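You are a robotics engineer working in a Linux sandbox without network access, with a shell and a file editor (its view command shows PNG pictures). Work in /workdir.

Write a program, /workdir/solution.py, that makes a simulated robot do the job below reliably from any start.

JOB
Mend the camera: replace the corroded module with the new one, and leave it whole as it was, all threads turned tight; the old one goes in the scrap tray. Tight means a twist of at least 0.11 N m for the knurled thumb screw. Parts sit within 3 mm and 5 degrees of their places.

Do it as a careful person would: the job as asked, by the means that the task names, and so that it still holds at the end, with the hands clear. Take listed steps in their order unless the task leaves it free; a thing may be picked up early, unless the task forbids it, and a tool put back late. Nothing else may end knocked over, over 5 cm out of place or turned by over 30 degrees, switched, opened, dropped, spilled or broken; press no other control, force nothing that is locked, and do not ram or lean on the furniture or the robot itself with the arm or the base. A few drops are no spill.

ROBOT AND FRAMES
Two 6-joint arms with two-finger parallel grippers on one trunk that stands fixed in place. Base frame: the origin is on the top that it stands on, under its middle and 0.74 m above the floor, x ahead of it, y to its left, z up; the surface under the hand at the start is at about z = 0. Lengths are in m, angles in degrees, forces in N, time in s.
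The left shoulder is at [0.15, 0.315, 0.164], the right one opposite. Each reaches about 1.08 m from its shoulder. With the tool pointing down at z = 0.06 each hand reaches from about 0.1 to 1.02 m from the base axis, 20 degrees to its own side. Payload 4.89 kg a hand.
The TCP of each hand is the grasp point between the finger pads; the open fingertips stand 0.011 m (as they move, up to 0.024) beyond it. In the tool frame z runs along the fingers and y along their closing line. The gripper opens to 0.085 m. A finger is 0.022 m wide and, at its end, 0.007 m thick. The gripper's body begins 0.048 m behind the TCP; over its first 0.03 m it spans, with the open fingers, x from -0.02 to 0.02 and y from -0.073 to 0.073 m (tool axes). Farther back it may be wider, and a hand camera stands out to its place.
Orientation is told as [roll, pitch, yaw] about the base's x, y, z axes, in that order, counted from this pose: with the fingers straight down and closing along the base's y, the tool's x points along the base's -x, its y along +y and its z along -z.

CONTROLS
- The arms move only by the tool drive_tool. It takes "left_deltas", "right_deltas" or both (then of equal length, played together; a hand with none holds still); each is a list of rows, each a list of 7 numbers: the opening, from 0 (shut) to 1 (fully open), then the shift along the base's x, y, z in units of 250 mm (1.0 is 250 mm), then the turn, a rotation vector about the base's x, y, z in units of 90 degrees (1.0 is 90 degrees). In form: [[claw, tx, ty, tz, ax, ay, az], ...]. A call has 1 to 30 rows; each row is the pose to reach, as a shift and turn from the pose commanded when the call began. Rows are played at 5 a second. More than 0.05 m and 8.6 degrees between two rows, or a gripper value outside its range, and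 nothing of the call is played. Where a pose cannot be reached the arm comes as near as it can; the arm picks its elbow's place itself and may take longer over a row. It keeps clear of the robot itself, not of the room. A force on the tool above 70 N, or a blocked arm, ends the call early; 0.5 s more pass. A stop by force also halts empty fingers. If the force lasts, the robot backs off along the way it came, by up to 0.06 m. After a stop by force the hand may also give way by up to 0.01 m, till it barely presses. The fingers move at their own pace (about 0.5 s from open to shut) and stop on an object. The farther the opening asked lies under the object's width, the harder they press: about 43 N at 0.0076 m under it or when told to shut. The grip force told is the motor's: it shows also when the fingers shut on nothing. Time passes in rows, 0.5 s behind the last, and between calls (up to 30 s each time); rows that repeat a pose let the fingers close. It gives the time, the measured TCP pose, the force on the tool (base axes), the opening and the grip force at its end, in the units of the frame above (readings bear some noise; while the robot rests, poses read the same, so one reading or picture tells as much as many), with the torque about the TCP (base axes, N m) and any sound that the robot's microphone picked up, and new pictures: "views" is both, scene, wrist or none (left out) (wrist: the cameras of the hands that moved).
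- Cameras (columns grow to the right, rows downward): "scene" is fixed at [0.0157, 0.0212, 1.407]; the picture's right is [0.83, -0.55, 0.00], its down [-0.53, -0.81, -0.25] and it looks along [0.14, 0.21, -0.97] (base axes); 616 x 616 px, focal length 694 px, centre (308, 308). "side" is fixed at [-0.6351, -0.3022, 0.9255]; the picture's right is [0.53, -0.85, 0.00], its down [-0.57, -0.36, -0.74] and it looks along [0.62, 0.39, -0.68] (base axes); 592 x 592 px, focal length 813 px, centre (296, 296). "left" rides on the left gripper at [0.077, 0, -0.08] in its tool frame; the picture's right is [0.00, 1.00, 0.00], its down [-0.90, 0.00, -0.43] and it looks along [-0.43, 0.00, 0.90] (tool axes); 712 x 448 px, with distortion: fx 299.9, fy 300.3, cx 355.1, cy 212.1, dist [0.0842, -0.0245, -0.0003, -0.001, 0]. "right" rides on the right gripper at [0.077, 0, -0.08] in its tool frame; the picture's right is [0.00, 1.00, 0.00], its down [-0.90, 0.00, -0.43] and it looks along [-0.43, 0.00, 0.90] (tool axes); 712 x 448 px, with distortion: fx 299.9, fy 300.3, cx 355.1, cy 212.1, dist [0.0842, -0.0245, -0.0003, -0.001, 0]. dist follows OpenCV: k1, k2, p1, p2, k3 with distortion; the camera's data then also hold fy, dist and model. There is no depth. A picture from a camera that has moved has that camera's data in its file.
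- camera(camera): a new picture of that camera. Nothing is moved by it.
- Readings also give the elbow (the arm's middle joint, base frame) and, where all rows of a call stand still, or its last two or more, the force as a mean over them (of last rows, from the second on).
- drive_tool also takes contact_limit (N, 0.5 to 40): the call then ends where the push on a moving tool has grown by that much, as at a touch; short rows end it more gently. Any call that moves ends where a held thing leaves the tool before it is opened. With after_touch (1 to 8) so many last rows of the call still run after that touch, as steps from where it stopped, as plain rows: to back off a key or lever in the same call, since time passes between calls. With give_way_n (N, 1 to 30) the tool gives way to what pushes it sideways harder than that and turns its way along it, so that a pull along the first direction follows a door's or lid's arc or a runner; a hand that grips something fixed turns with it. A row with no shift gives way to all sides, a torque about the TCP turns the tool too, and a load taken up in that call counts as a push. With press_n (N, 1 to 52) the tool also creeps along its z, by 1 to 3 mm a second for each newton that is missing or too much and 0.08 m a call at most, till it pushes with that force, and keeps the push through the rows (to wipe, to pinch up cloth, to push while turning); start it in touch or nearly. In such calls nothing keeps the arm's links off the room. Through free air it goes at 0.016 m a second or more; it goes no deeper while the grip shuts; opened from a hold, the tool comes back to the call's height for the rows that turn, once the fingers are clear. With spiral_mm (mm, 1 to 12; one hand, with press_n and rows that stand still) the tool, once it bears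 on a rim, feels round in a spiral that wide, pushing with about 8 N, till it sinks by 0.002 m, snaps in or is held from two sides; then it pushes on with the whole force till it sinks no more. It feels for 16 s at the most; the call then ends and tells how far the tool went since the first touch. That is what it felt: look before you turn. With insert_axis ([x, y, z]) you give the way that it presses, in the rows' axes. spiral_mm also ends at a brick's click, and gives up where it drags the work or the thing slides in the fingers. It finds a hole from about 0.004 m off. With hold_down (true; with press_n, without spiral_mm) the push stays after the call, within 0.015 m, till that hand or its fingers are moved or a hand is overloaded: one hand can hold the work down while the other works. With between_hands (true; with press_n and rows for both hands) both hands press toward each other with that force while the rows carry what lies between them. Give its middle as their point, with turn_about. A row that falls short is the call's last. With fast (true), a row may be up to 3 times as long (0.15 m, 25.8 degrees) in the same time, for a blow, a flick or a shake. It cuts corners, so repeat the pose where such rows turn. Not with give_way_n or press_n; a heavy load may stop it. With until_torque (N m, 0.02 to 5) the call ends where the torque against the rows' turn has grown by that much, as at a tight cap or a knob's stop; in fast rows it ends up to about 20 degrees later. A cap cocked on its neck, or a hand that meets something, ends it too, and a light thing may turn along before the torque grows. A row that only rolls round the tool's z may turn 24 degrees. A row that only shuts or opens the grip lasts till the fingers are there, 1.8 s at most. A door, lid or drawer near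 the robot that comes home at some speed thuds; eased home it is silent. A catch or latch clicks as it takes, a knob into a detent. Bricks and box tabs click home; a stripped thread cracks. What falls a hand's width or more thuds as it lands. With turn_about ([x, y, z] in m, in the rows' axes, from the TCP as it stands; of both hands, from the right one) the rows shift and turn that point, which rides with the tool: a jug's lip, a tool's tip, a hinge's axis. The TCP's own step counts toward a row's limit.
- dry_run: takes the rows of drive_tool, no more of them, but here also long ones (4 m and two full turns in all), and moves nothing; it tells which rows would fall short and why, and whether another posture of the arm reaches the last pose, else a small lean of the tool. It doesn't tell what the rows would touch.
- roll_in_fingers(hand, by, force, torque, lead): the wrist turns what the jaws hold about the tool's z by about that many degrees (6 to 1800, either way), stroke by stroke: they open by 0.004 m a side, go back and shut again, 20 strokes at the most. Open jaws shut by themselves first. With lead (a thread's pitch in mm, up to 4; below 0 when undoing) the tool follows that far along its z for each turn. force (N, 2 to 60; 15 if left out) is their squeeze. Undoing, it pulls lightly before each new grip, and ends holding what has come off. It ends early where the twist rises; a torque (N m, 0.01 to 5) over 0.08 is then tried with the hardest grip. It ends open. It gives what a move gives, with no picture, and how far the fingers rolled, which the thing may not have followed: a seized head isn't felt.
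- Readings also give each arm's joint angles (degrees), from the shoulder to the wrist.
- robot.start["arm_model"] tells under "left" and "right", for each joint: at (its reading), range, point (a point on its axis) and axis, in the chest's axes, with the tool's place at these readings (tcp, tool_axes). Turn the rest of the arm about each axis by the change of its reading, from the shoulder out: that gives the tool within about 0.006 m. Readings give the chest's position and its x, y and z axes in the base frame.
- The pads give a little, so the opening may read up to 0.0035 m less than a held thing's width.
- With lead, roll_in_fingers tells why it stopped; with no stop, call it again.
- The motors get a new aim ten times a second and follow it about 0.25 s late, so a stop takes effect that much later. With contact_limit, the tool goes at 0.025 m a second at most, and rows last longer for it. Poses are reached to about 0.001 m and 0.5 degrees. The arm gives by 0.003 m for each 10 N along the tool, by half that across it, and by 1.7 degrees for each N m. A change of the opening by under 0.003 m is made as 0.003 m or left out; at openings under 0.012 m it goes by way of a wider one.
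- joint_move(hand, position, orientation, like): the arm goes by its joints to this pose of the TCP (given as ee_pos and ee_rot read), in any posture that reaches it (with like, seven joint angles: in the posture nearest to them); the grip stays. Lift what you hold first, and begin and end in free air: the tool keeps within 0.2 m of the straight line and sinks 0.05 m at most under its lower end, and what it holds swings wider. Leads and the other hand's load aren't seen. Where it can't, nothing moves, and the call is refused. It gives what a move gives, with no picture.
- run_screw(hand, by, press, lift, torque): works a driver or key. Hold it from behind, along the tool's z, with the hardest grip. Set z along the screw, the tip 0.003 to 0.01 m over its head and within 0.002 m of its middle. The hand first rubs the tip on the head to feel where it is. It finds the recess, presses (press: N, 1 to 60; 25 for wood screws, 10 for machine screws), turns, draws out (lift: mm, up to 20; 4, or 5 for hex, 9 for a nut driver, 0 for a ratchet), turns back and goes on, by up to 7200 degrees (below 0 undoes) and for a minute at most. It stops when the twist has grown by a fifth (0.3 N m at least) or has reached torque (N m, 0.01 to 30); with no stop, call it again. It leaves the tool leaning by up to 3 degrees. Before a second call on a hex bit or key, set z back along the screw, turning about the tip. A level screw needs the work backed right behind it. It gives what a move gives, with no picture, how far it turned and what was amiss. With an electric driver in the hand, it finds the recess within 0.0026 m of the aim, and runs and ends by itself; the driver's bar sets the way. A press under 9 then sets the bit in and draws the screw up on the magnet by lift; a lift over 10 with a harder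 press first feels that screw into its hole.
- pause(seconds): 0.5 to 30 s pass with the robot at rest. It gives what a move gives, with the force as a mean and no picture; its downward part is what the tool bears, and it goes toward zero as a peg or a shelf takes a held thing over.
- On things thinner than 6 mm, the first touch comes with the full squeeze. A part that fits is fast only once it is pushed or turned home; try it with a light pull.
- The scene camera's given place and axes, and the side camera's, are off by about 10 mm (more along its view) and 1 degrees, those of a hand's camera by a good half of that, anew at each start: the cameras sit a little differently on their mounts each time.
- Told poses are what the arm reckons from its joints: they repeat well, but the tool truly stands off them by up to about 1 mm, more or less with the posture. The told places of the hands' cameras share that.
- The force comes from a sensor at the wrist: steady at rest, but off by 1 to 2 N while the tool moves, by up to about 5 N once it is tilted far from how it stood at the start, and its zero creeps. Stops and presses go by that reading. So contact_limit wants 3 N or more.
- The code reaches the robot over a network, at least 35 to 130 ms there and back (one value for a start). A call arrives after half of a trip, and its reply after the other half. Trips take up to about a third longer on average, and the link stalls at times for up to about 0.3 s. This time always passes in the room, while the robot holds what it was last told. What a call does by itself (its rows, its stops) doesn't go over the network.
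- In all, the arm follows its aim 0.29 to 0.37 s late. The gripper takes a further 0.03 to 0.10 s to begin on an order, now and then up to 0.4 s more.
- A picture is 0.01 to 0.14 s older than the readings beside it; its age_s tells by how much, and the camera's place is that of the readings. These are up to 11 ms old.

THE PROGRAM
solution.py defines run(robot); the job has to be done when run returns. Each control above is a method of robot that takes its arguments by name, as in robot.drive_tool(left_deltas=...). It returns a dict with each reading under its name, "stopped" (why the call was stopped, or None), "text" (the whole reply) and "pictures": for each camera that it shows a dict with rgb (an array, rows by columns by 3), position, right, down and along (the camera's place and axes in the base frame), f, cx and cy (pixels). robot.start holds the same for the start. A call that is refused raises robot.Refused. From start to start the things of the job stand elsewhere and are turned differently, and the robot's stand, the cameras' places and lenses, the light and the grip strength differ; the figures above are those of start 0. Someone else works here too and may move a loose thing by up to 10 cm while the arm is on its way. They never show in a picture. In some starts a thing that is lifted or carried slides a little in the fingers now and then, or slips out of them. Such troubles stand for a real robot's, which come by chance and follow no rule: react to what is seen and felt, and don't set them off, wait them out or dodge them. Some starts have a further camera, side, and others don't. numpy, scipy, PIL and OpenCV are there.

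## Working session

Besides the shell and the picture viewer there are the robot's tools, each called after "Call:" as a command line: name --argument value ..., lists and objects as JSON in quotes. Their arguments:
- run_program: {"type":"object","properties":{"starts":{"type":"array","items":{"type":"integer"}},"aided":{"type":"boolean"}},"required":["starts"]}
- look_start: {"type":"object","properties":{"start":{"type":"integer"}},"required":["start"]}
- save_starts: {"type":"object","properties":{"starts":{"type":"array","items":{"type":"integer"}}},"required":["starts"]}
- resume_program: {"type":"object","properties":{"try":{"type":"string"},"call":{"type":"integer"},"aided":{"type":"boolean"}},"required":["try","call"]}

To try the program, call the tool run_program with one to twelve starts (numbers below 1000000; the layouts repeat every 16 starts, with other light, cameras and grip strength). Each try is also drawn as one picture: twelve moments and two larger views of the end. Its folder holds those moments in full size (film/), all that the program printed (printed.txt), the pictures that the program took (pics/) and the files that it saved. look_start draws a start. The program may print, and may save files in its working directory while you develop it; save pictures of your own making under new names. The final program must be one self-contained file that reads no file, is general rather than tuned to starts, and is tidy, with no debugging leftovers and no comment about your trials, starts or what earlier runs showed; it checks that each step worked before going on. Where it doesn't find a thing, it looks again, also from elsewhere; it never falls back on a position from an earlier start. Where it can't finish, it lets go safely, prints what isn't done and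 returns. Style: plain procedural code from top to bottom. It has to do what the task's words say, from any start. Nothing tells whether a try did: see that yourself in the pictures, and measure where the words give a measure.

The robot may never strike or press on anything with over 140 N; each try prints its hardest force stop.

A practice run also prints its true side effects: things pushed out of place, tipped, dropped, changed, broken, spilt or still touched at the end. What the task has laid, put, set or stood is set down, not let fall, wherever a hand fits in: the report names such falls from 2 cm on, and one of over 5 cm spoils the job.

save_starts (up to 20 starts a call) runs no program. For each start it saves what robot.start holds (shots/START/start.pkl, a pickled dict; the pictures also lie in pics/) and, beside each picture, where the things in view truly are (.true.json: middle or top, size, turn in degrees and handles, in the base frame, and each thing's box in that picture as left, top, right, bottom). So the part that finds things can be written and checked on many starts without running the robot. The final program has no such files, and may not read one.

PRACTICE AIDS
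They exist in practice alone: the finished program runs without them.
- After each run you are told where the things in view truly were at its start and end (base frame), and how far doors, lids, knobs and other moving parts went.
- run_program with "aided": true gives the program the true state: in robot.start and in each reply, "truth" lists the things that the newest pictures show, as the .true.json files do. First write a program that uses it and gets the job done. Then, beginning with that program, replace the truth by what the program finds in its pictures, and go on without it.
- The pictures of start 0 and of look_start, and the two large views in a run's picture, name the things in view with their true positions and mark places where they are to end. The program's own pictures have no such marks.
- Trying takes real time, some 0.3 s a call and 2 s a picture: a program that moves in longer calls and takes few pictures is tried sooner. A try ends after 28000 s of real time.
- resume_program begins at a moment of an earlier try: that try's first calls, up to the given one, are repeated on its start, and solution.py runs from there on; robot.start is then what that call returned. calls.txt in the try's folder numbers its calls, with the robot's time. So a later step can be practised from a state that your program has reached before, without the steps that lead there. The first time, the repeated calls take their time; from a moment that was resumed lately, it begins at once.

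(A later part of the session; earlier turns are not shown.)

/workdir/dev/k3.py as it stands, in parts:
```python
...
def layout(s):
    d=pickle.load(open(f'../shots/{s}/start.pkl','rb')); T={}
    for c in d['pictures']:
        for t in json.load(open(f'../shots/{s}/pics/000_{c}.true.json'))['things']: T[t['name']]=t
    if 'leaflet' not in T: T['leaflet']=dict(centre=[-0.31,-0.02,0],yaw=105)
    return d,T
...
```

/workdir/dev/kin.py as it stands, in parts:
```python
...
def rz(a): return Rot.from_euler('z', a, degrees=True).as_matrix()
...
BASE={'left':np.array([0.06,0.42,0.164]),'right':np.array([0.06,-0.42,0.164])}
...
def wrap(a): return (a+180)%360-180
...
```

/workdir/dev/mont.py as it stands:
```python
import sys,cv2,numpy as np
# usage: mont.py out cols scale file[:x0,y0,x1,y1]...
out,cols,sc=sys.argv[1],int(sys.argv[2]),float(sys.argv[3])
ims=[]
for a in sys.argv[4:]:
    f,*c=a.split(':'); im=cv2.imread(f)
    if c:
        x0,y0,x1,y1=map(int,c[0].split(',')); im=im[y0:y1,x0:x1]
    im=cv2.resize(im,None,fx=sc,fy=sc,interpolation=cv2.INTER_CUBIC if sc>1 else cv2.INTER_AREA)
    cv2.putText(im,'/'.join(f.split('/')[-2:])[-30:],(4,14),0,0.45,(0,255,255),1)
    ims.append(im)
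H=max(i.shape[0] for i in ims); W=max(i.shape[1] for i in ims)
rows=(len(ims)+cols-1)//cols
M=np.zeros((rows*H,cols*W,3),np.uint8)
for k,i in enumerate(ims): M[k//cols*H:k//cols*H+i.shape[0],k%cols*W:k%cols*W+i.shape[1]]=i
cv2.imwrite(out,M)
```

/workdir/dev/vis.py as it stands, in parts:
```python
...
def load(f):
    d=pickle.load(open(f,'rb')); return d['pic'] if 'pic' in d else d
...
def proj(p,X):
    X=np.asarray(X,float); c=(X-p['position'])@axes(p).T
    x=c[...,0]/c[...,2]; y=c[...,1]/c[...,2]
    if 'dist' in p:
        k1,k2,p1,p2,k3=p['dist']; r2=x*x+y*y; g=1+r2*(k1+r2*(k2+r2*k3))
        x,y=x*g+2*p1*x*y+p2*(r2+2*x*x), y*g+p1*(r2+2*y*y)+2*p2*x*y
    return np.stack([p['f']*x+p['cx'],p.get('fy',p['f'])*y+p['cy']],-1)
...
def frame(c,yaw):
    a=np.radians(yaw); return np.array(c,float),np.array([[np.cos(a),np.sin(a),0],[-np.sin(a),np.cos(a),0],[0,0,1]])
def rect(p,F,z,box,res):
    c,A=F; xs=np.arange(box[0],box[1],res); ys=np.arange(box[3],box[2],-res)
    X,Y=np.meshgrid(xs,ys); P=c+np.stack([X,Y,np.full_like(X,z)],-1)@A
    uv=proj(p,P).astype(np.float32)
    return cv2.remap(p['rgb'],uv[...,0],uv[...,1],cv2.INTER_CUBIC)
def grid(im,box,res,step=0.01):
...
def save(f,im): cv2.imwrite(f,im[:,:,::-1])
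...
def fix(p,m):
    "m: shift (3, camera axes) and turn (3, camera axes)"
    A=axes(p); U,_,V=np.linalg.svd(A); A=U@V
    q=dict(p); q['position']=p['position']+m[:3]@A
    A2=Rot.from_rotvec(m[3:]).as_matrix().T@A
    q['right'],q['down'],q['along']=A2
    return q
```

View /tmp/m.png

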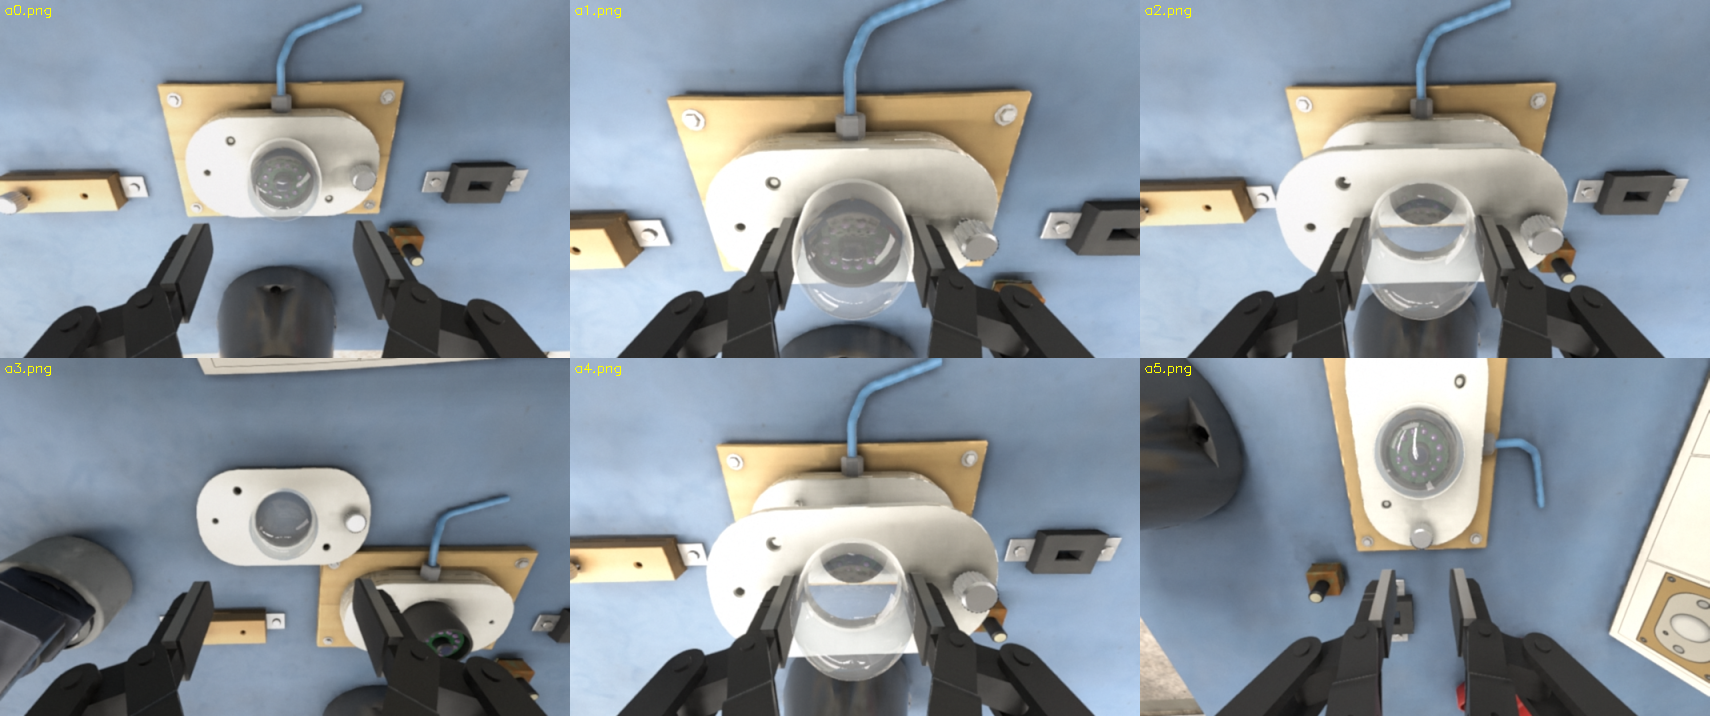

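```bash
cd /workdir/dev; cat > l1.py <<'EOF'
from k3 import *
for s in range(16):
    d,T=layout(s); c=np.array(T['dome cover']['centre'])*[1,1,0]; yaw=T['dome cover']['yaw']
    L=lambda p:np.round(((np.array(p)-c)@rz(yaw))[:2]*1000).astype(int).tolist()
    m=T['new module']
    print(s,'board',c[:2],yaw,'| leaf',L(T['leaflet']['centre']),wrap(T['leaflet']['yaw']-yaw),'| tray',L(T['scrap']['top']),wrap(T['scrap']['yaw']-yaw),'| mod',L(m['centre']),m['centre'][2],wrap(m['yaw']-yaw),m.get('tilt'),'| bases',L(BASE['left']),L(BASE['right']),'mast',L([0,0,0]),list(d['pictures']), T['dome cover'].get('size'), m.get('size'),T['scrap'].get('size'))
    print('     q',d['left_joint angles'],d['right_joint angles'],d['left_ee_pos'],d['right_ee_pos'])
EOF
python3 l1.py; python3 mont.py /tmp/m.png 4 0.7 $(for s in $(seq 0 15); do echo ../shots/$s/pics/000_scene.png; done)
```

```text
0 board [0.154 0.199] -135.0 | leaf [-36, 326] 7.0 | tray [283, 150] -1.0 | mod [-25, -92] 0.015 63.0 90 | bases [-90, -223] [504, 371] mast [250, 32] ['scene', 'right', 'left', 'side'] [0.156, 0.09, 0.055] [0.03, 0.03, 0.042] [0.124, 0.094]
     q [-40.7, -8.2, 0.0, 101.7, 93.6, 90.0, -40.7] [40.5, 7.1, 0.0, 83.0, 90.1, 90.0, 40.5] [0.4737, 0.5997, 0.3185] [0.3869, 0.0355, 0.3435]
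1 board [ 0.225 -0.27 ] -45.0 | leaf [14, 314] 1.0 | tray [314, 117] -38.0 | mod [158, 18] 0.015 -169.0 90 | bases [-605, 371] [-11, -223] mast [-350, 32] ['scene', 'right', 'left', 'side'] [0.156, 0.09, 0.055] [0.03, 0.03, 0.042] [0.124, 0.094]
     q [41.5, 8.2, 0.0, 83.2, 91.5, 90.0, 41.5] [-73.2, -10.1, 0.0, 98.4, 88.3, 90.0, -73.2] [0.3856, -0.0466, 0.3328] [0.3086, -0.7809, 0.3519]
2 board [0.118 0.2  ] -90.0 | leaf [-114, 235] 20.0 | tray [218, 103] 74.0 | mod [44, -167] 0.015 -73.0 90 | bases [-220, -58] [620, -58] mast [200, -118] ['scene', 'right', 'left', 'side'] [0.156, 0.09, 0.055] [0.03, 0.03, 0.042] [0.124, 0.094]
     q [-38.0, -7.8, 0.0, 104.9, 97.1, 90.0, -38.0] [0.5, -4.6, 0.0, 102.1, 97.5, 90.0, 0.5] [0.4826, 0.5802, 0.2948] [0.513, -0.2819, 0.2944]
3 board [ 0.225 -0.27 ] -45.0 | leaf [-114, 258] -4.0 | tray [279, 134] -33.0 | mod [69, -126] 0.015 -52.0 90 | bases [-605, 371] [-11, -223] mast [-350, 32] ['scene', 'right', 'left', 'side'] [0.156, 0.09, 0.055] [0.03, 0.03, 0.042] [0.124, 0.094]
     q [41.1, 7.8, 0.0, 85.3, 93.2, 90.0, 41.1] [-33.9, -2.8, 0.0, 92.8, 90.0, 90.0, -33.9] [0.3863, -0.0423, 0.3217] [0.5257, -0.5719, 0.3463]
4 board [ 0.225 -0.27 ] -45.0 | leaf [8, 337] -5.0 | tray [256, 81] 19.0 | mod [58, 127] 0.015 160.0 90 | bases [-605, 371] [-11, -223] mast [-350, 32] ['scene', 'right', 'left', 'side'] [0.156, 0.09, 0.055] [0.03, 0.03, 0.042] [0.124, 0.094]
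     q [42.0, 9.0, 0.0, 78.1, 87.1, 90.0, 42.0] [-26.1, -21.0, 0.0, 111.8, 90.8, 90.0, -26.1] [0.3852, -0.053, 0.3618] [0.4239, -0.4489, 0.3134]
5 board [ 0.26  -0.305] -45.0 | leaf [-39, 333] 1.0 | tray [245, 103] -66.0 | mod [61, -215] 0.015 -17.0 90 | bases [-654, 371] [-60, -223] mast [-400, 32] ['scene', 'right', 'left', 'side'] [0.156, 0.09, 0.055] [0.03, 0.03, 0.042] [0.124, 0.094]
     q [38.2, 5.1, 0.0, 95.4, 100.5, 90.0, 38.2] [-35.7, -29.8, 0.0, 121.8, 92.0, 90.0, -35.7] [0.3879, -0.0089, 0.2734] [0.3663, -0.4752, 0.2775]
6 board [ 0.26  -0.306] -45.0 | leaf [-165, 292] 0.0 | tray [315, 124] -32.0 | mod [124, -141] 0.015 -13.0 90 | bases [-655, 372] [-61, -222] mast [-400, 33] ['scene', 'right', 'left', 'side'] [0.156, 0.09, 0.055] [0.03, 0.03, 0.042] [0.124, 0.094]
     q [33.4, 13.0, 0.0, 82.7, 95.7, 90.0, 33.4] [-72.9, -9.2, 0.0, 99.2, 90.0, 90.0, -72.9] [0.4748, -0.0146, 0.297] [0.3128, -0.7857, 0.3412]
7 board [ 0.225 -0.27 ] -45.0 | leaf [76, 338] -3.0 | tray [190, 127] -6.0 | mod [52, -122] 0.015 -3.0 90 | bases [-605, 371] [-11, -223] mast [-350, 32] ['scene', 'right', 'left', 'side'] [0.156, 0.09, 0.055] [0.03, 0.03, 0.042] [0.124, 0.094]
     q [37.9, 18.4, 0.0, 79.4, 97.9, 90.0, 37.8] [-73.1, -9.7, 0.0, 101.4, 91.9, 89.9, -73.1] [0.4694, -0.0684, 0.2715] [0.3109, -0.7837, 0.3294]
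8 board [ 0.19  -0.235] -45.0 | leaf [6, 359] -16.0 | tray [257, 130] 1.0 | mod [144, -184] 0.015 101.0 90 | bases [-555, 371] [39, -223] mast [-301, 32] ['scene', 'right', 'left', 'side'] [0.156, 0.09, 0.055] [0.03, 0.03, 0.042] [0.124, 0.094]
     q [39.7, 20.2, 0.0, 67.9, 88.0, 89.9, 39.7] [0.4, 14.6, 0.0, 84.4, 99.0, 90.0, 0.4] [0.4653, -0.091, 0.3346] [0.6534, -0.2816, 0.2718]
9 board [ 0.225 -0.27 ] -45.0 | leaf [-52, 296] -4.0 | tray [248, 87] 83.0 | mod [38, 112] 0.015 -30.0 90 | bases [-605, 371] [-11, -223] mast [-350, 32] ['scene', 'right', 'left', 'side'] [0.156, 0.09, 0.055] [0.03, 0.03, 0.042] [0.124, 0.094]
     q [39.3, 19.8, 0.0, 70.2, 89.9, 89.9, 39.4] [-72.6, -7.5, 0.0, 108.8, 101.3, 90.0, -72.6] [0.4668, -0.0865, 0.3218] [0.3159, -0.7894, 0.2667]
10 board [ 0.225 -0.27 ] -45.0 | leaf [-132, 260] -9.0 | tray [224, 87] 21.0 | mod [112, -101] 0.015 167.0 90 | bases [-605, 371] [-11, -223] mast [-350, 32] ['scene', 'right', 'left', 'side'] [0.156, 0.09, 0.055] [0.03, 0.03, 0.042] [0.124, 0.094]
     q [40.3, 6.8, 0.0, 81.8, 88.6, 90.0, 40.3] [-31.2, -12.4, 0.0, 99.1, 86.6, 90.0, -31.2] [0.3869, -0.0331, 0.3537] [0.4715, -0.5123, 0.3597]
11 board [0.225 0.27 ] -135.0 | leaf [-164, 259] 17.0 | tray [244, 183] -21.0 | mod [211, 37] 0.015 -91.0 90 | bases [11, -223] [605, 371] mast [350, 32] ['scene', 'right', 'left', 'side'] [0.156, 0.09, 0.055] [0.03, 0.03, 0.042] [0.124, 0.094]
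     q [-36.6, -3.4, 0.0, 104.9, 101.6, 90.0, -36.6] [36.3, 16.3, 0.0, 79.5, 95.7, 90.0, 36.2] [0.5082, 0.5865, 0.2676] [0.4719, 0.0487, 0.2902]
12 board [0.225 0.27 ] -135.0 | leaf [-91, 349] 6.0 | tray [221, 104] 99.0 | mod [-113, -115] 0.015 -150.0 90 | bases [11, -223] [605, 371] mast [350, 32] ['scene', 'right', 'left', 'side'] [0.156, 0.09, 0.055] [0.03, 0.03, 0.042] [0.124, 0.094]
     q [-35.2, -2.7, 0.0, 96.5, 93.9, 90.0, -35.2] [35.1, 15.0, 0.0, 81.5, 96.5, 90.0, 35.0] [0.5228, 0.5823, 0.3208] [0.4736, 0.0341, 0.2881]
13 board [0.225 0.27 ] -135.0 | leaf [-27, 276] 8.0 | tray [205, 68] -7.0 | mod [142, -139] 0.015 34.0 90 | bases [11, -223] [605, 371] mast [350, 32] ['scene', 'right', 'left', 'side'] [0.156, 0.09, 0.055] [0.03, 0.03, 0.042] [0.124, 0.094]
     q [-34.9, 1.1, 0.0, 97.2, 98.3, 90.0, -34.8] [39.6, 6.0, 0.0, 85.8, 91.8, 90.0, 39.6] [0.5438, 0.5936, 0.2907] [0.3877, 0.0251, 0.3329]
14 board [ 0.19  -0.235] -45.0 | leaf [-27, 331] -6.0 | tray [225, 74] 1.0 | mod [130, -33] 0.017 160.0 90 | bases [-555, 371] [39, -223] mast [-301, 32] ['scene', 'right', 'left', 'side'] [0.156, 0.09, 0.055] [0.03, 0.03, 0.042] [0.124, 0.094]
     q [42.1, 9.1, 0.0, 83.0, 92.1, 89.9, 42.1] [0.4, 14.5, 0.0, 84.4, 98.9, 90.0, 0.4] [0.3844, -0.0545, 0.3275] [0.6527, -0.2824, 0.2725]
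15 board [ 0.032 -0.15 ] 90.0 | leaf [130, 342] 15.0 | tray [130, -174] -27.0 | mod [251, 95] 0.015 35.0 90 | bases [570, -28] [-270, -28] mast [150, 32] ['scene', 'right', 'left', 'side'] [0.156, 0.09, 0.055] [0.03, 0.03, 0.042] [0.124, 0.094]
     q [33.5, 13.4, 0.0, 85.6, 99.0, 90.0, 33.5] [-40.1, -1.4, 0.0, 99.6, 98.4, 89.9, -40.0] [0.4746, -0.0153, 0.2737] [0.5121, -0.6254, 0.2905]
```

View /tmp/m.png

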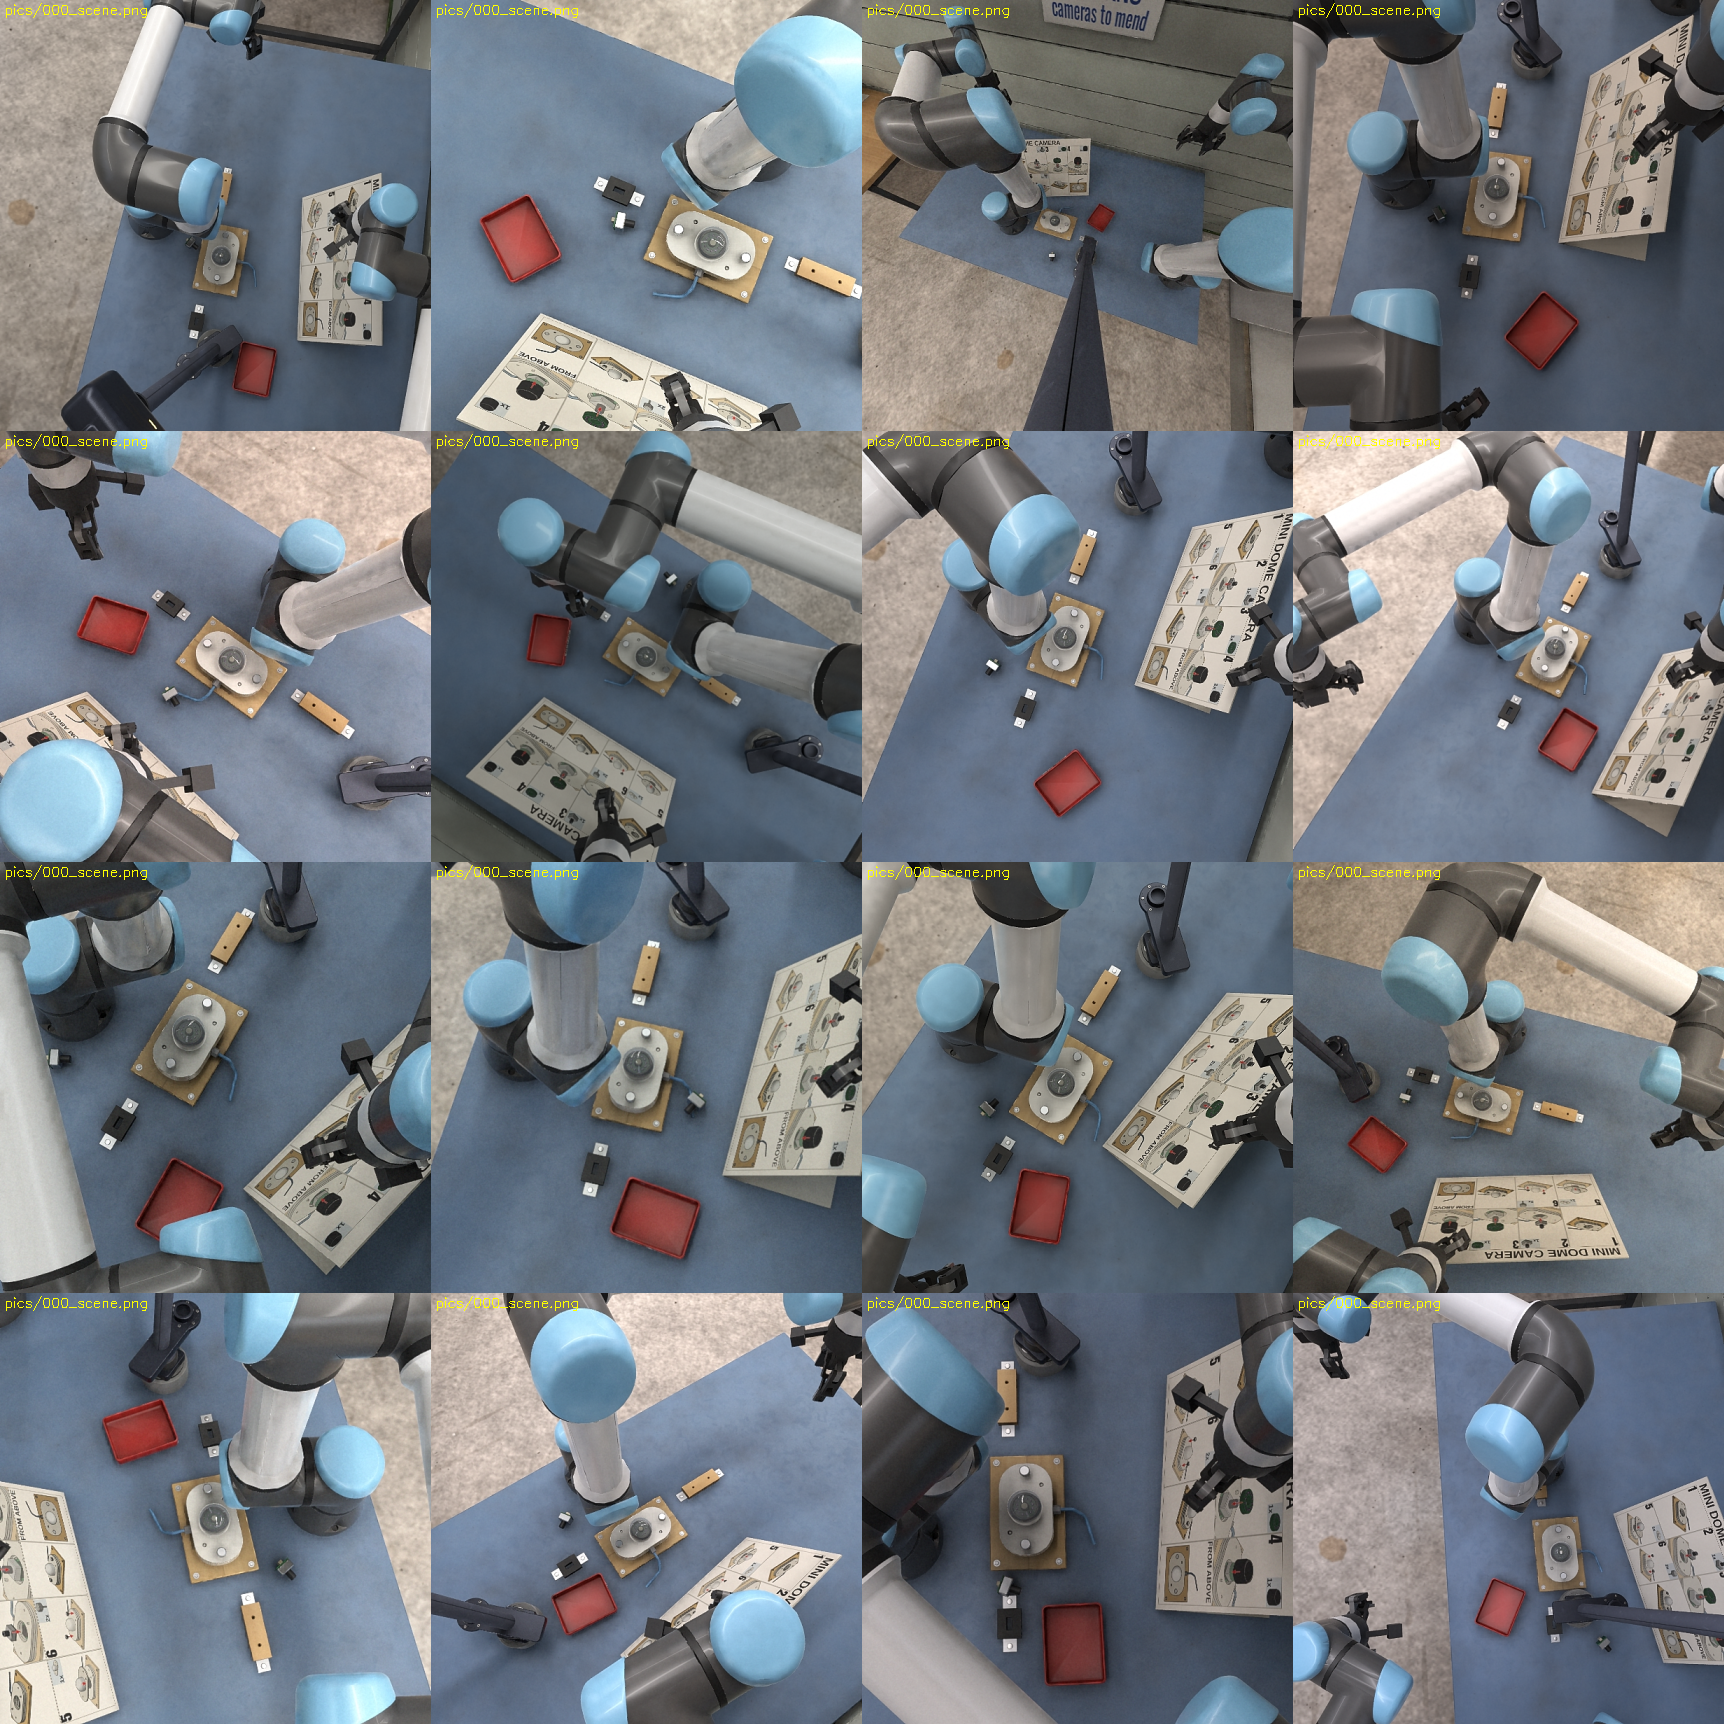

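```bash
cd /workdir/dev; cat > l2.py <<'EOF'
from k3 import *
from vis import *
ims=[]
for s,cam in ((2,'scene'),(15,'side'),(0,'side'),(5,'side'),(11,'side'),(8,'side')):
    d,T=layout(s); c=np.array(T['dome cover']['centre'])*[1,1,0]; yaw=T['dome cover']['yaw']
    box=(-1.0,1.0,-0.6,0.9); res=0.0035
    im=rect(d['pictures'][cam],frame(c,yaw),0,box,res); ims.append(grid(im,box,res,0.1))
save('/tmp/m.png',np.vstack([np.hstack(ims[:3]),np.hstack(ims[3:])]))
print(d['arm_model']['left']['point'][0],d['arm_model']['right']['point'][0],d['chest position'],d['chest axes'], [k for k in d])
for s in range(16):
    d,T=layout(s); print(s,d['arm_model']['left']['point'][0],d['chest position'],{k:(v['rgb'].shape[:2],round(v['f'])) for k,v in d['pictures'].items()})
print({k:(v if k!='rgb' else 0) for k,v in d['pictures']['left'].items()})
EOF
python3 l2.py
```

```text
[0.06, 0.42, 0.0] [0.06, -0.42, 0.0] [0.0002, 0.0001, 0.1639] [[1.0, 0.0, 0.0], [0.0, 1.0, 0.0], [0.0, 0.0, 1.0]] ['stopped', 'text', 't', 'left_ee_pos', 'left_ee_rot', 'left_force', 'left_torque', 'left_gripper_width', 'left_gripper_force', 'left_joint angles', 'left_elbow', 'right_ee_pos', 'right_ee_rot', 'right_force', 'right_torque', 'right_gripper_width', 'right_gripper_force', 'right_joint angles', 'right_elbow', 'chest position', 'chest axes', 'pictures', 'arm_model']
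0 [0.06, 0.42, 0.0] [-0.0, -0.0001, 0.1638] {'scene': ((616, 616), 694), 'right': ((448, 712), 300), 'left': ((448, 712), 300), 'side': ((592, 592), 813)}
1 [0.06, 0.42, 0.0] [-0.0, 0.0, 0.1641] {'scene': ((616, 616), 802), 'right': ((448, 712), 300), 'left': ((448, 712), 300), 'side': ((592, 592), 738)}
2 [0.06, 0.42, 0.0] [0.0001, 0.0001, 0.1639] {'scene': ((616, 616), 230), 'right': ((448, 712), 300), 'left': ((448, 712), 300), 'side': ((592, 592), 532)}
3 [0.06, 0.42, 0.0] [-0.0001, 0.0001, 0.1641] {'scene': ((616, 616), 659), 'right': ((448, 712), 300), 'left': ((448, 712), 300), 'side': ((592, 592), 813)}
4 [0.06, 0.42, 0.0] [-0.0001, 0.0, 0.164] {'scene': ((616, 616), 646), 'right': ((448, 712), 300), 'left': ((448, 712), 300), 'side': ((592, 592), 785)}
5 [0.06, 0.42, 0.0] [-0.0, -0.0001, 0.1641] {'scene': ((616, 616), 506), 'right': ((448, 712), 300), 'left': ((448, 712), 300), 'side': ((592, 592), 813)}
6 [0.06, 0.42, 0.0] [0.0001, 0.0001, 0.1642] {'scene': ((616, 616), 649), 'right': ((448, 712), 300), 'left': ((448, 712), 300), 'side': ((592, 592), 760)}
7 [0.06, 0.42, 0.0] [-0.0001, -0.0001, 0.1639] {'scene': ((616, 616), 788), 'right': ((448, 712), 300), 'left': ((448, 712), 300), 'side': ((592, 592), 557)}
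8 [0.06, 0.42, 0.0] [0.0002, 0.0001, 0.1639] {'scene': ((616, 616), 839), 'right': ((448, 712), 300), 'left': ((448, 712), 300), 'side': ((592, 592), 514)}
9 [0.06, 0.42, 0.0] [-0.0, -0.0001, 0.164] {'scene': ((616, 616), 843), 'right': ((448, 712), 300), 'left': ((448, 712), 300), 'side': ((592, 592), 596)}
10 [0.06, 0.42, 0.0] [-0.0001, -0.0, 0.164] {'scene': ((616, 616), 711), 'right': ((448, 712), 300), 'left': ((448, 712), 300), 'side': ((592, 592), 813)}
11 [0.06, 0.42, 0.0] [-0.0002, 0.0, 0.1641] {'scene': ((616, 616), 529), 'right': ((448, 712), 300), 'left': ((448, 712), 300), 'side': ((592, 592), 813)}
12 [0.06, 0.42, 0.0] [0.0001, 0.0, 0.164] {'scene': ((616, 616), 760), 'right': ((448, 712), 300), 'left': ((448, 712), 300), 'side': ((592, 592), 545)}
13 [0.06, 0.42, 0.0] [0.0002, 0.0001, 0.1643] {'scene': ((616, 616), 556), 'right': ((448, 712), 300), 'left': ((448, 712), 300), 'side': ((592, 592), 813)}
14 [0.06, 0.42, 0.0] [-0.0001, 0.0001, 0.1641] {'scene': ((616, 616), 846), 'right': ((448, 712), 300), 'left': ((448, 712), 300), 'side': ((592, 592), 813)}
15 [0.06, 0.42, 0.0] [-0.0001, -0.0001, 0.1641] {'scene': ((616, 616), 577), 'right': ((448, 712), 300), 'left': ((448, 712), 300), 'side': ((592, 592), 604)}
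{'position': array([ 0.3973, -0.0144,  0.3537]), 'right': array([1.0e-04, 1.0e+00, 1.6e-03]), 'down': array([ 9.027e-01, -8.000e-04,  4.303e-01]), 'along': array([ 0.4303,  0.0013, -0.9027]), 'f': 299.9, 'cx': 355.1, 'cy': 212.1, 'fy': 300.3, 'dist': array([ 0.0842, -0.0245, -0.0003, -0.001 ,  0.    ]), 'model': 'radial', 'age_s': 0.104, 'rgb': 0}
```

View /tmp/m.png

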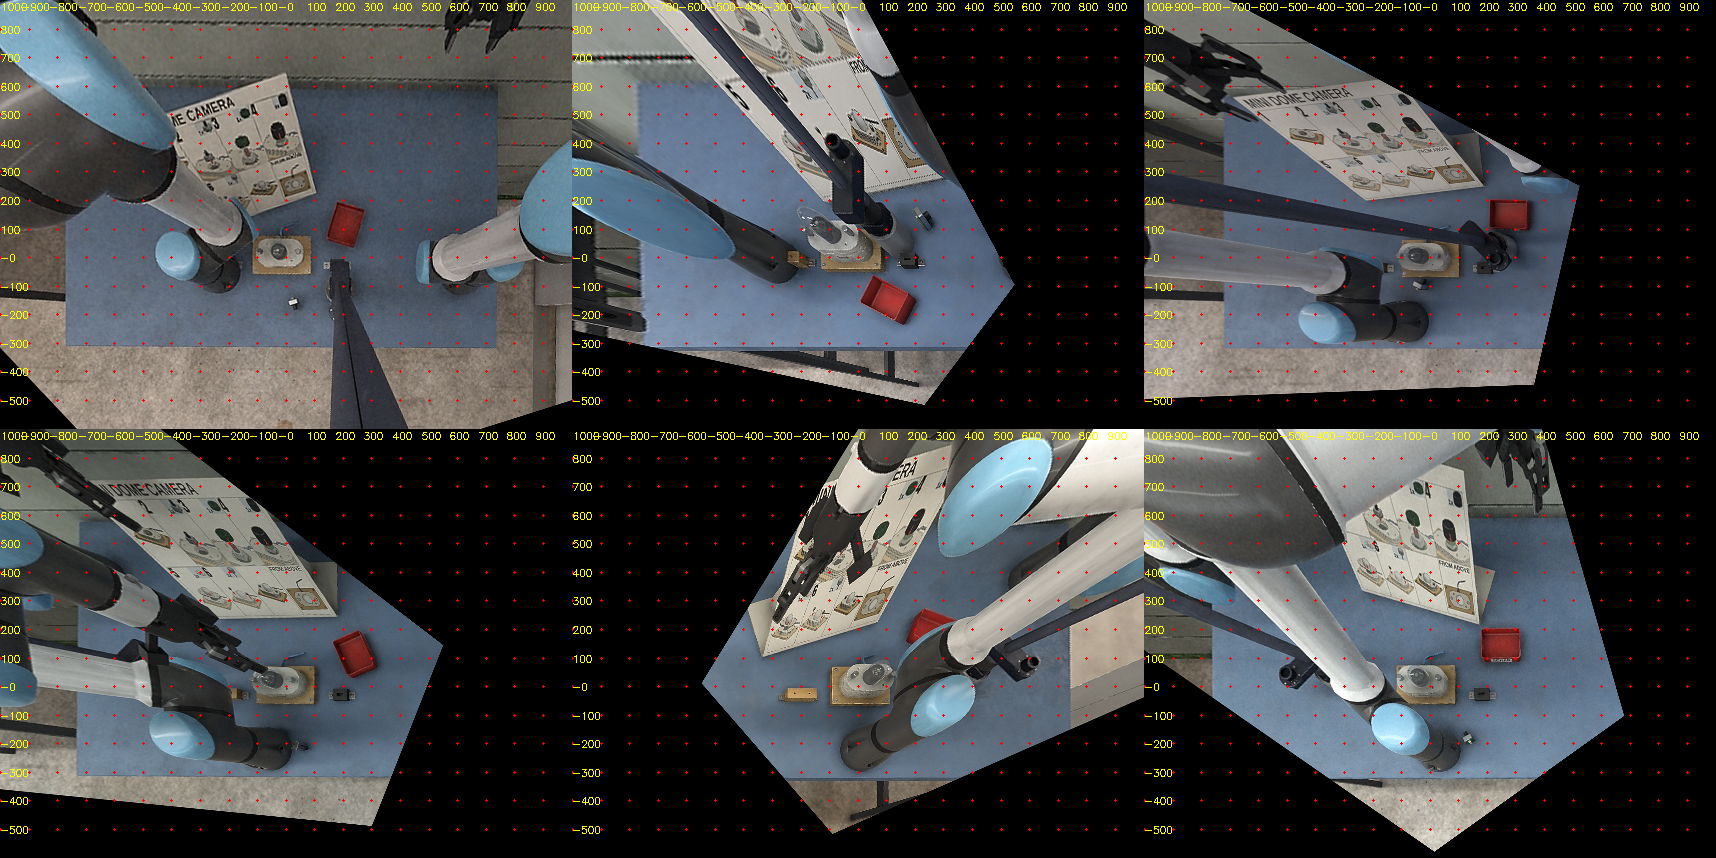

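```bash
cd /workdir/dev; cat > l3.py <<'EOF'
from k3 import *
from vis import *
m=np.load('m1z.npy'); F=frame((0.225,-0.27,0),-45)
p=fix(load('../runs/012_start1/a0.pkl'),m[:6]); box=(-0.3,0.26,-0.09,0.17); res=0.00035
a=grid(rect(p,F,0.003,box,res),box,res,0.02)
p=fix(load('../runs/012_start1/a3.pkl'),m[:6]); 
b=grid(rect(p,F,0.003,box,res),box,res,0.02)
save('/tmp/m.png',np.vstack([a,b]))
def feat(p,X):
    uv=proj(p,X); u,v=int(uv[0]),int(uv[1]); h,w=p['rgb'].shape[:2]
    if not(3<u<w-3 and 3<v<h-3) or (X-p['position'])@p['along']<0: return '      -      '
    r,g,b=np.log(p['rgb'][v-1:v+2,u-1:u+2].reshape(-1,3).mean(0)+8)
    return f'{np.exp((r+g+b)/3):3.0f} {b-r:5.2f} {2*g-r-b:5.2f}'
for s in range(16):
    d,T=layout(s); c=np.array(T['dome cover']['centre'])*[1,1,0]; R=rz(T['dome cover']['yaw'])
    p=d['pictures']['scene']
    print(s,' | '.join(feat(p,X) for X in (c+R@[0.14,0.03,0],c+R@[0,-0.055,0.012],c+R@[0.04,0.02,0.042],np.array(T['scrap']['top']),c+R@[0.175,-0.033,0.012])),'||',*[ '%3.0f %5.2f %5.2f |'%tuple(np.median((lambda L:np.c_[np.exp(L.mean(1)),L[:,2]-L[:,0],2*L[:,1]-L[:,0]-L[:,2]][L[:,2]-L[:,0]>0.25])(np.log(q['rgb'].reshape(-1,3)+8.)),axis=0)) for q in d['pictures'].values()])
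EOF
python3 l3.py
```

```text
0  95  0.23 -0.02 |  87 -0.46  0.13 | 145 -0.07  0.03 |  89 -0.77 -0.67 |  48  0.01  0.02 || 111  0.29 -0.01 | 118  0.26 -0.01 | 116  0.29 -0.02 |  97  0.31 -0.04 |
1 121  0.26  0.02 | 121  0.26 -0.01 | 106 -0.03  0.05 |  93 -0.82 -0.63 | 133  0.27  0.01 || 143  0.28  0.02 | 117  0.33  0.03 | 132  0.28 -0.00 | 139  0.27 -0.00 |
2  90  0.23 -0.03 | 122 -0.47  0.13 | 147 -0.10  0.04 |  62 -1.09 -0.93 |  49  0.13 -0.10 || 105  0.31  0.03 | 112  0.27 -0.00 | 126  0.27  0.01 | 111  0.30  0.01 |
3  89  0.21 -0.06 |  55 -0.04 -0.04 | 104 -0.13 -0.01 |  73 -0.98 -0.82 |  41 -0.08 -0.01 ||  91  0.27 -0.03 | 111  0.33 -0.05 |  76  0.31 -0.03 | 107  0.34 -0.01 |
4 130  0.20 -0.05 | 162 -0.06 -0.03 | 230 -0.11 -0.01 |  99 -0.96 -0.79 |  71 -0.08 -0.05 || 173  0.31  0.10 | 104  0.28 -0.02 | 115  0.27  0.03 | 161  0.32 -0.01 |
5  77  0.30 -0.01 |  73 -0.42  0.13 | 123 -0.05  0.07 |  65 -0.90 -0.75 |  74  0.02  0.03 ||  93  0.33  0.02 | 117  0.41  0.06 | 111  0.30  0.02 | 103  0.33  0.03 |
6 123  0.25 -0.05 | 117  0.15  0.05 | 186 -0.06  0.01 | 110 -0.77 -0.71 |  66  0.10 -0.03 || 121  0.29 -0.03 | 125  0.29 -0.02 |  86  0.28 -0.01 | 116  0.32 -0.01 |
7 129  0.25 -0.05 | 197 -0.02  0.00 | 179 -0.08 -0.00 | 115 -0.75 -0.67 | 214 -0.01 -0.02 || 135  0.26 -0.03 | 136  0.33 -0.03 | 128  0.35 -0.03 | 139  0.36 -0.01 |
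8  97  0.29  0.00 |  86 -0.43  0.14 | 142 -0.04  0.03 |  96 -0.67 -0.58 |  24  0.09  0.08 || 110  0.30  0.02 | 135  0.32  0.02 |  86  0.32  0.00 | 128  0.33  0.02 |
9 114  0.30  0.04 | 122  0.28  0.06 | 180 -0.05  0.04 |  99 -0.75 -0.65 |  62 -0.02  0.02 || 114  0.31  0.01 | 130  0.34 -0.03 |  93  0.32 -0.02 | 119  0.28 -0.02 |
10  94  0.22 -0.00 | 145 -0.09  0.04 | 190 -0.08  0.05 |  93 -0.77 -0.64 |  54 -0.06  0.06 || 106  0.28  0.02 | 110  0.28  0.00 | 109  0.31  0.02 | 128  0.32  0.08 |
11  83  0.14  0.02 |  97 -0.23  0.08 |  89 -0.15  0.01 |  71 -1.13 -0.77 |  81  0.05  0.00 || 156  0.31  0.17 |  96  0.26  0.04 | 125  0.29  0.03 | 119  0.28  0.03 |
12 113  0.24 -0.03 | 110 -0.53  0.18 | 178 -0.06  0.01 |  88 -1.05 -0.88 |  62 -0.04  0.01 || 133  0.29 -0.00 | 141  0.31  0.01 | 149  0.26 -0.01 | 134  0.29  0.00 |
13  85 -0.60 -0.56 | 138  0.01 -0.02 | 202 -0.07  0.01 | 116 -0.69 -0.65 |  67 -0.03 -0.02 || 138  0.29 -0.03 | 127  0.28 -0.03 | 138  0.33 -0.00 | 113  0.45 -0.01 |
14  76  0.24 -0.06 |  79 -0.49  0.09 |  68 -0.08  0.01 |  75 -0.69 -0.66 | 189 -0.01 -0.03 ||  94  0.29 -0.04 | 124  0.37 -0.03 |  76  0.33 -0.03 | 106  0.28 -0.04 |
15  60  0.19 -0.13 |  88  0.28 -0.06 | 155 -0.03 -0.02 | 116 -0.63 -0.65 |  59  0.03 -0.05 || 113  0.35 -0.07 |  20  0.27  0.02 |  91  0.31 -0.05 | 122  0.36 -0.02 |
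```

View /tmp/m.png

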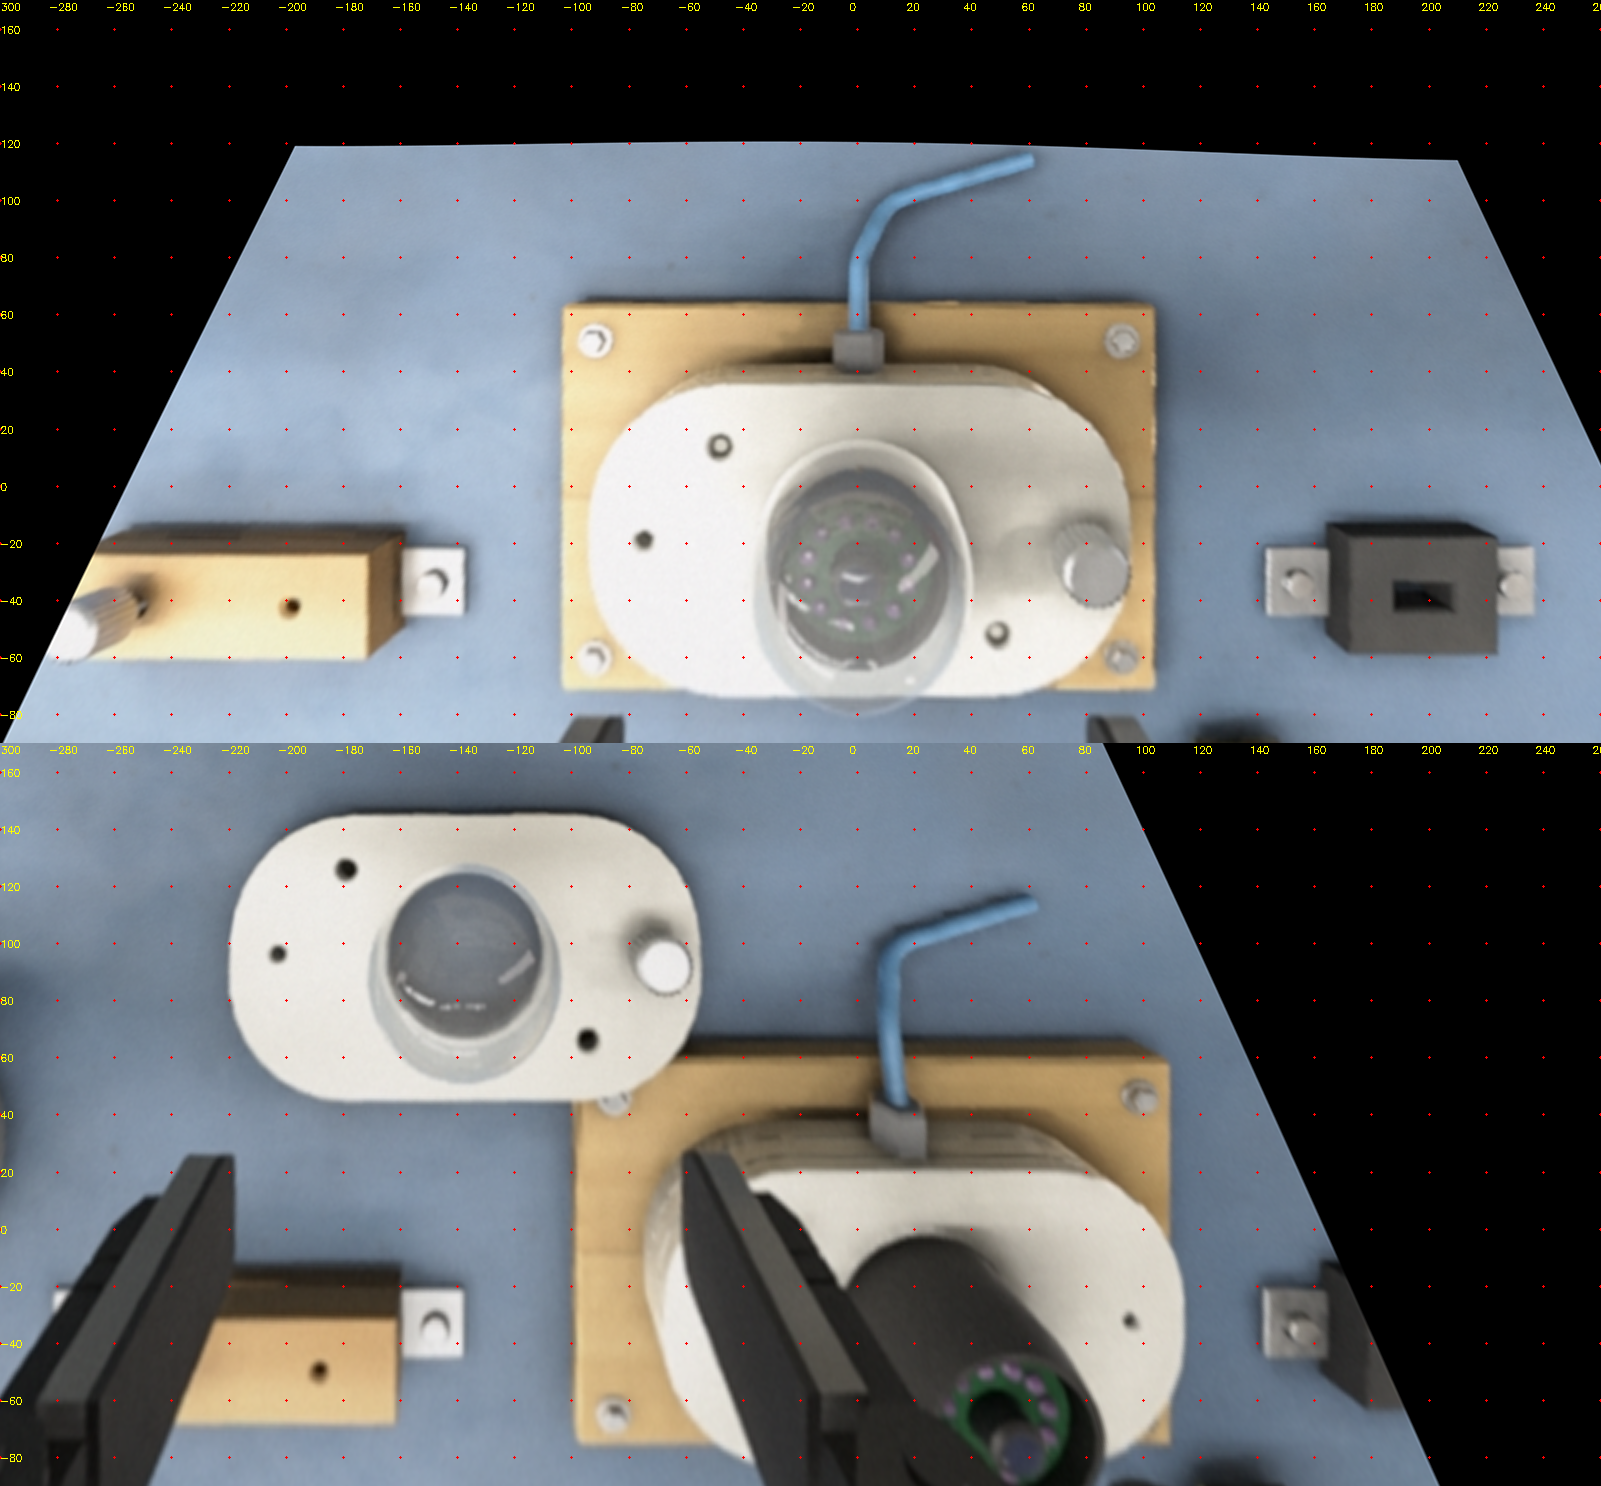

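```bash
cd /workdir/dev; cat > l4.py <<'EOF'
import cv2,numpy as np
def crop(f,u,v,r=75):
    im=cv2.imread(f); im=cv2.copyMakeBorder(im,200,200,200,200,0)[v+200-r:v+200+r,u+200-r:u+200+r]; return cv2.resize(im,(400,400),interpolation=cv2.INTER_CUBIC)
a='../runs/010_start1/'; b='../runs/011_start1/'
t=[crop(a+'n1.png',352,285),crop(a+'n3.png',352,275),crop(a+'n5.png',352,172,50),crop(a+'n0.png',615,365),
   crop(b+'ring_a.png',352,190,50),crop(b+'ring_h.png',352,290),crop(b+'ring_d.png',352,205),crop(b+'shr_a.png',352,190,60),
   crop(b+'shr_h.png',352,290,110),crop(b+'shr_d.png',352,200),crop(b+'ring_c.png',352,270,110),crop(b+'cov_c.png',352,270,220-20)]
cv2.imwrite('/tmp/m.png',np.vstack([np.hstack(t[i:i+4]) for i in (0,4,8)]))
EOF
python3 l4.py
```

```text
(no output)
```

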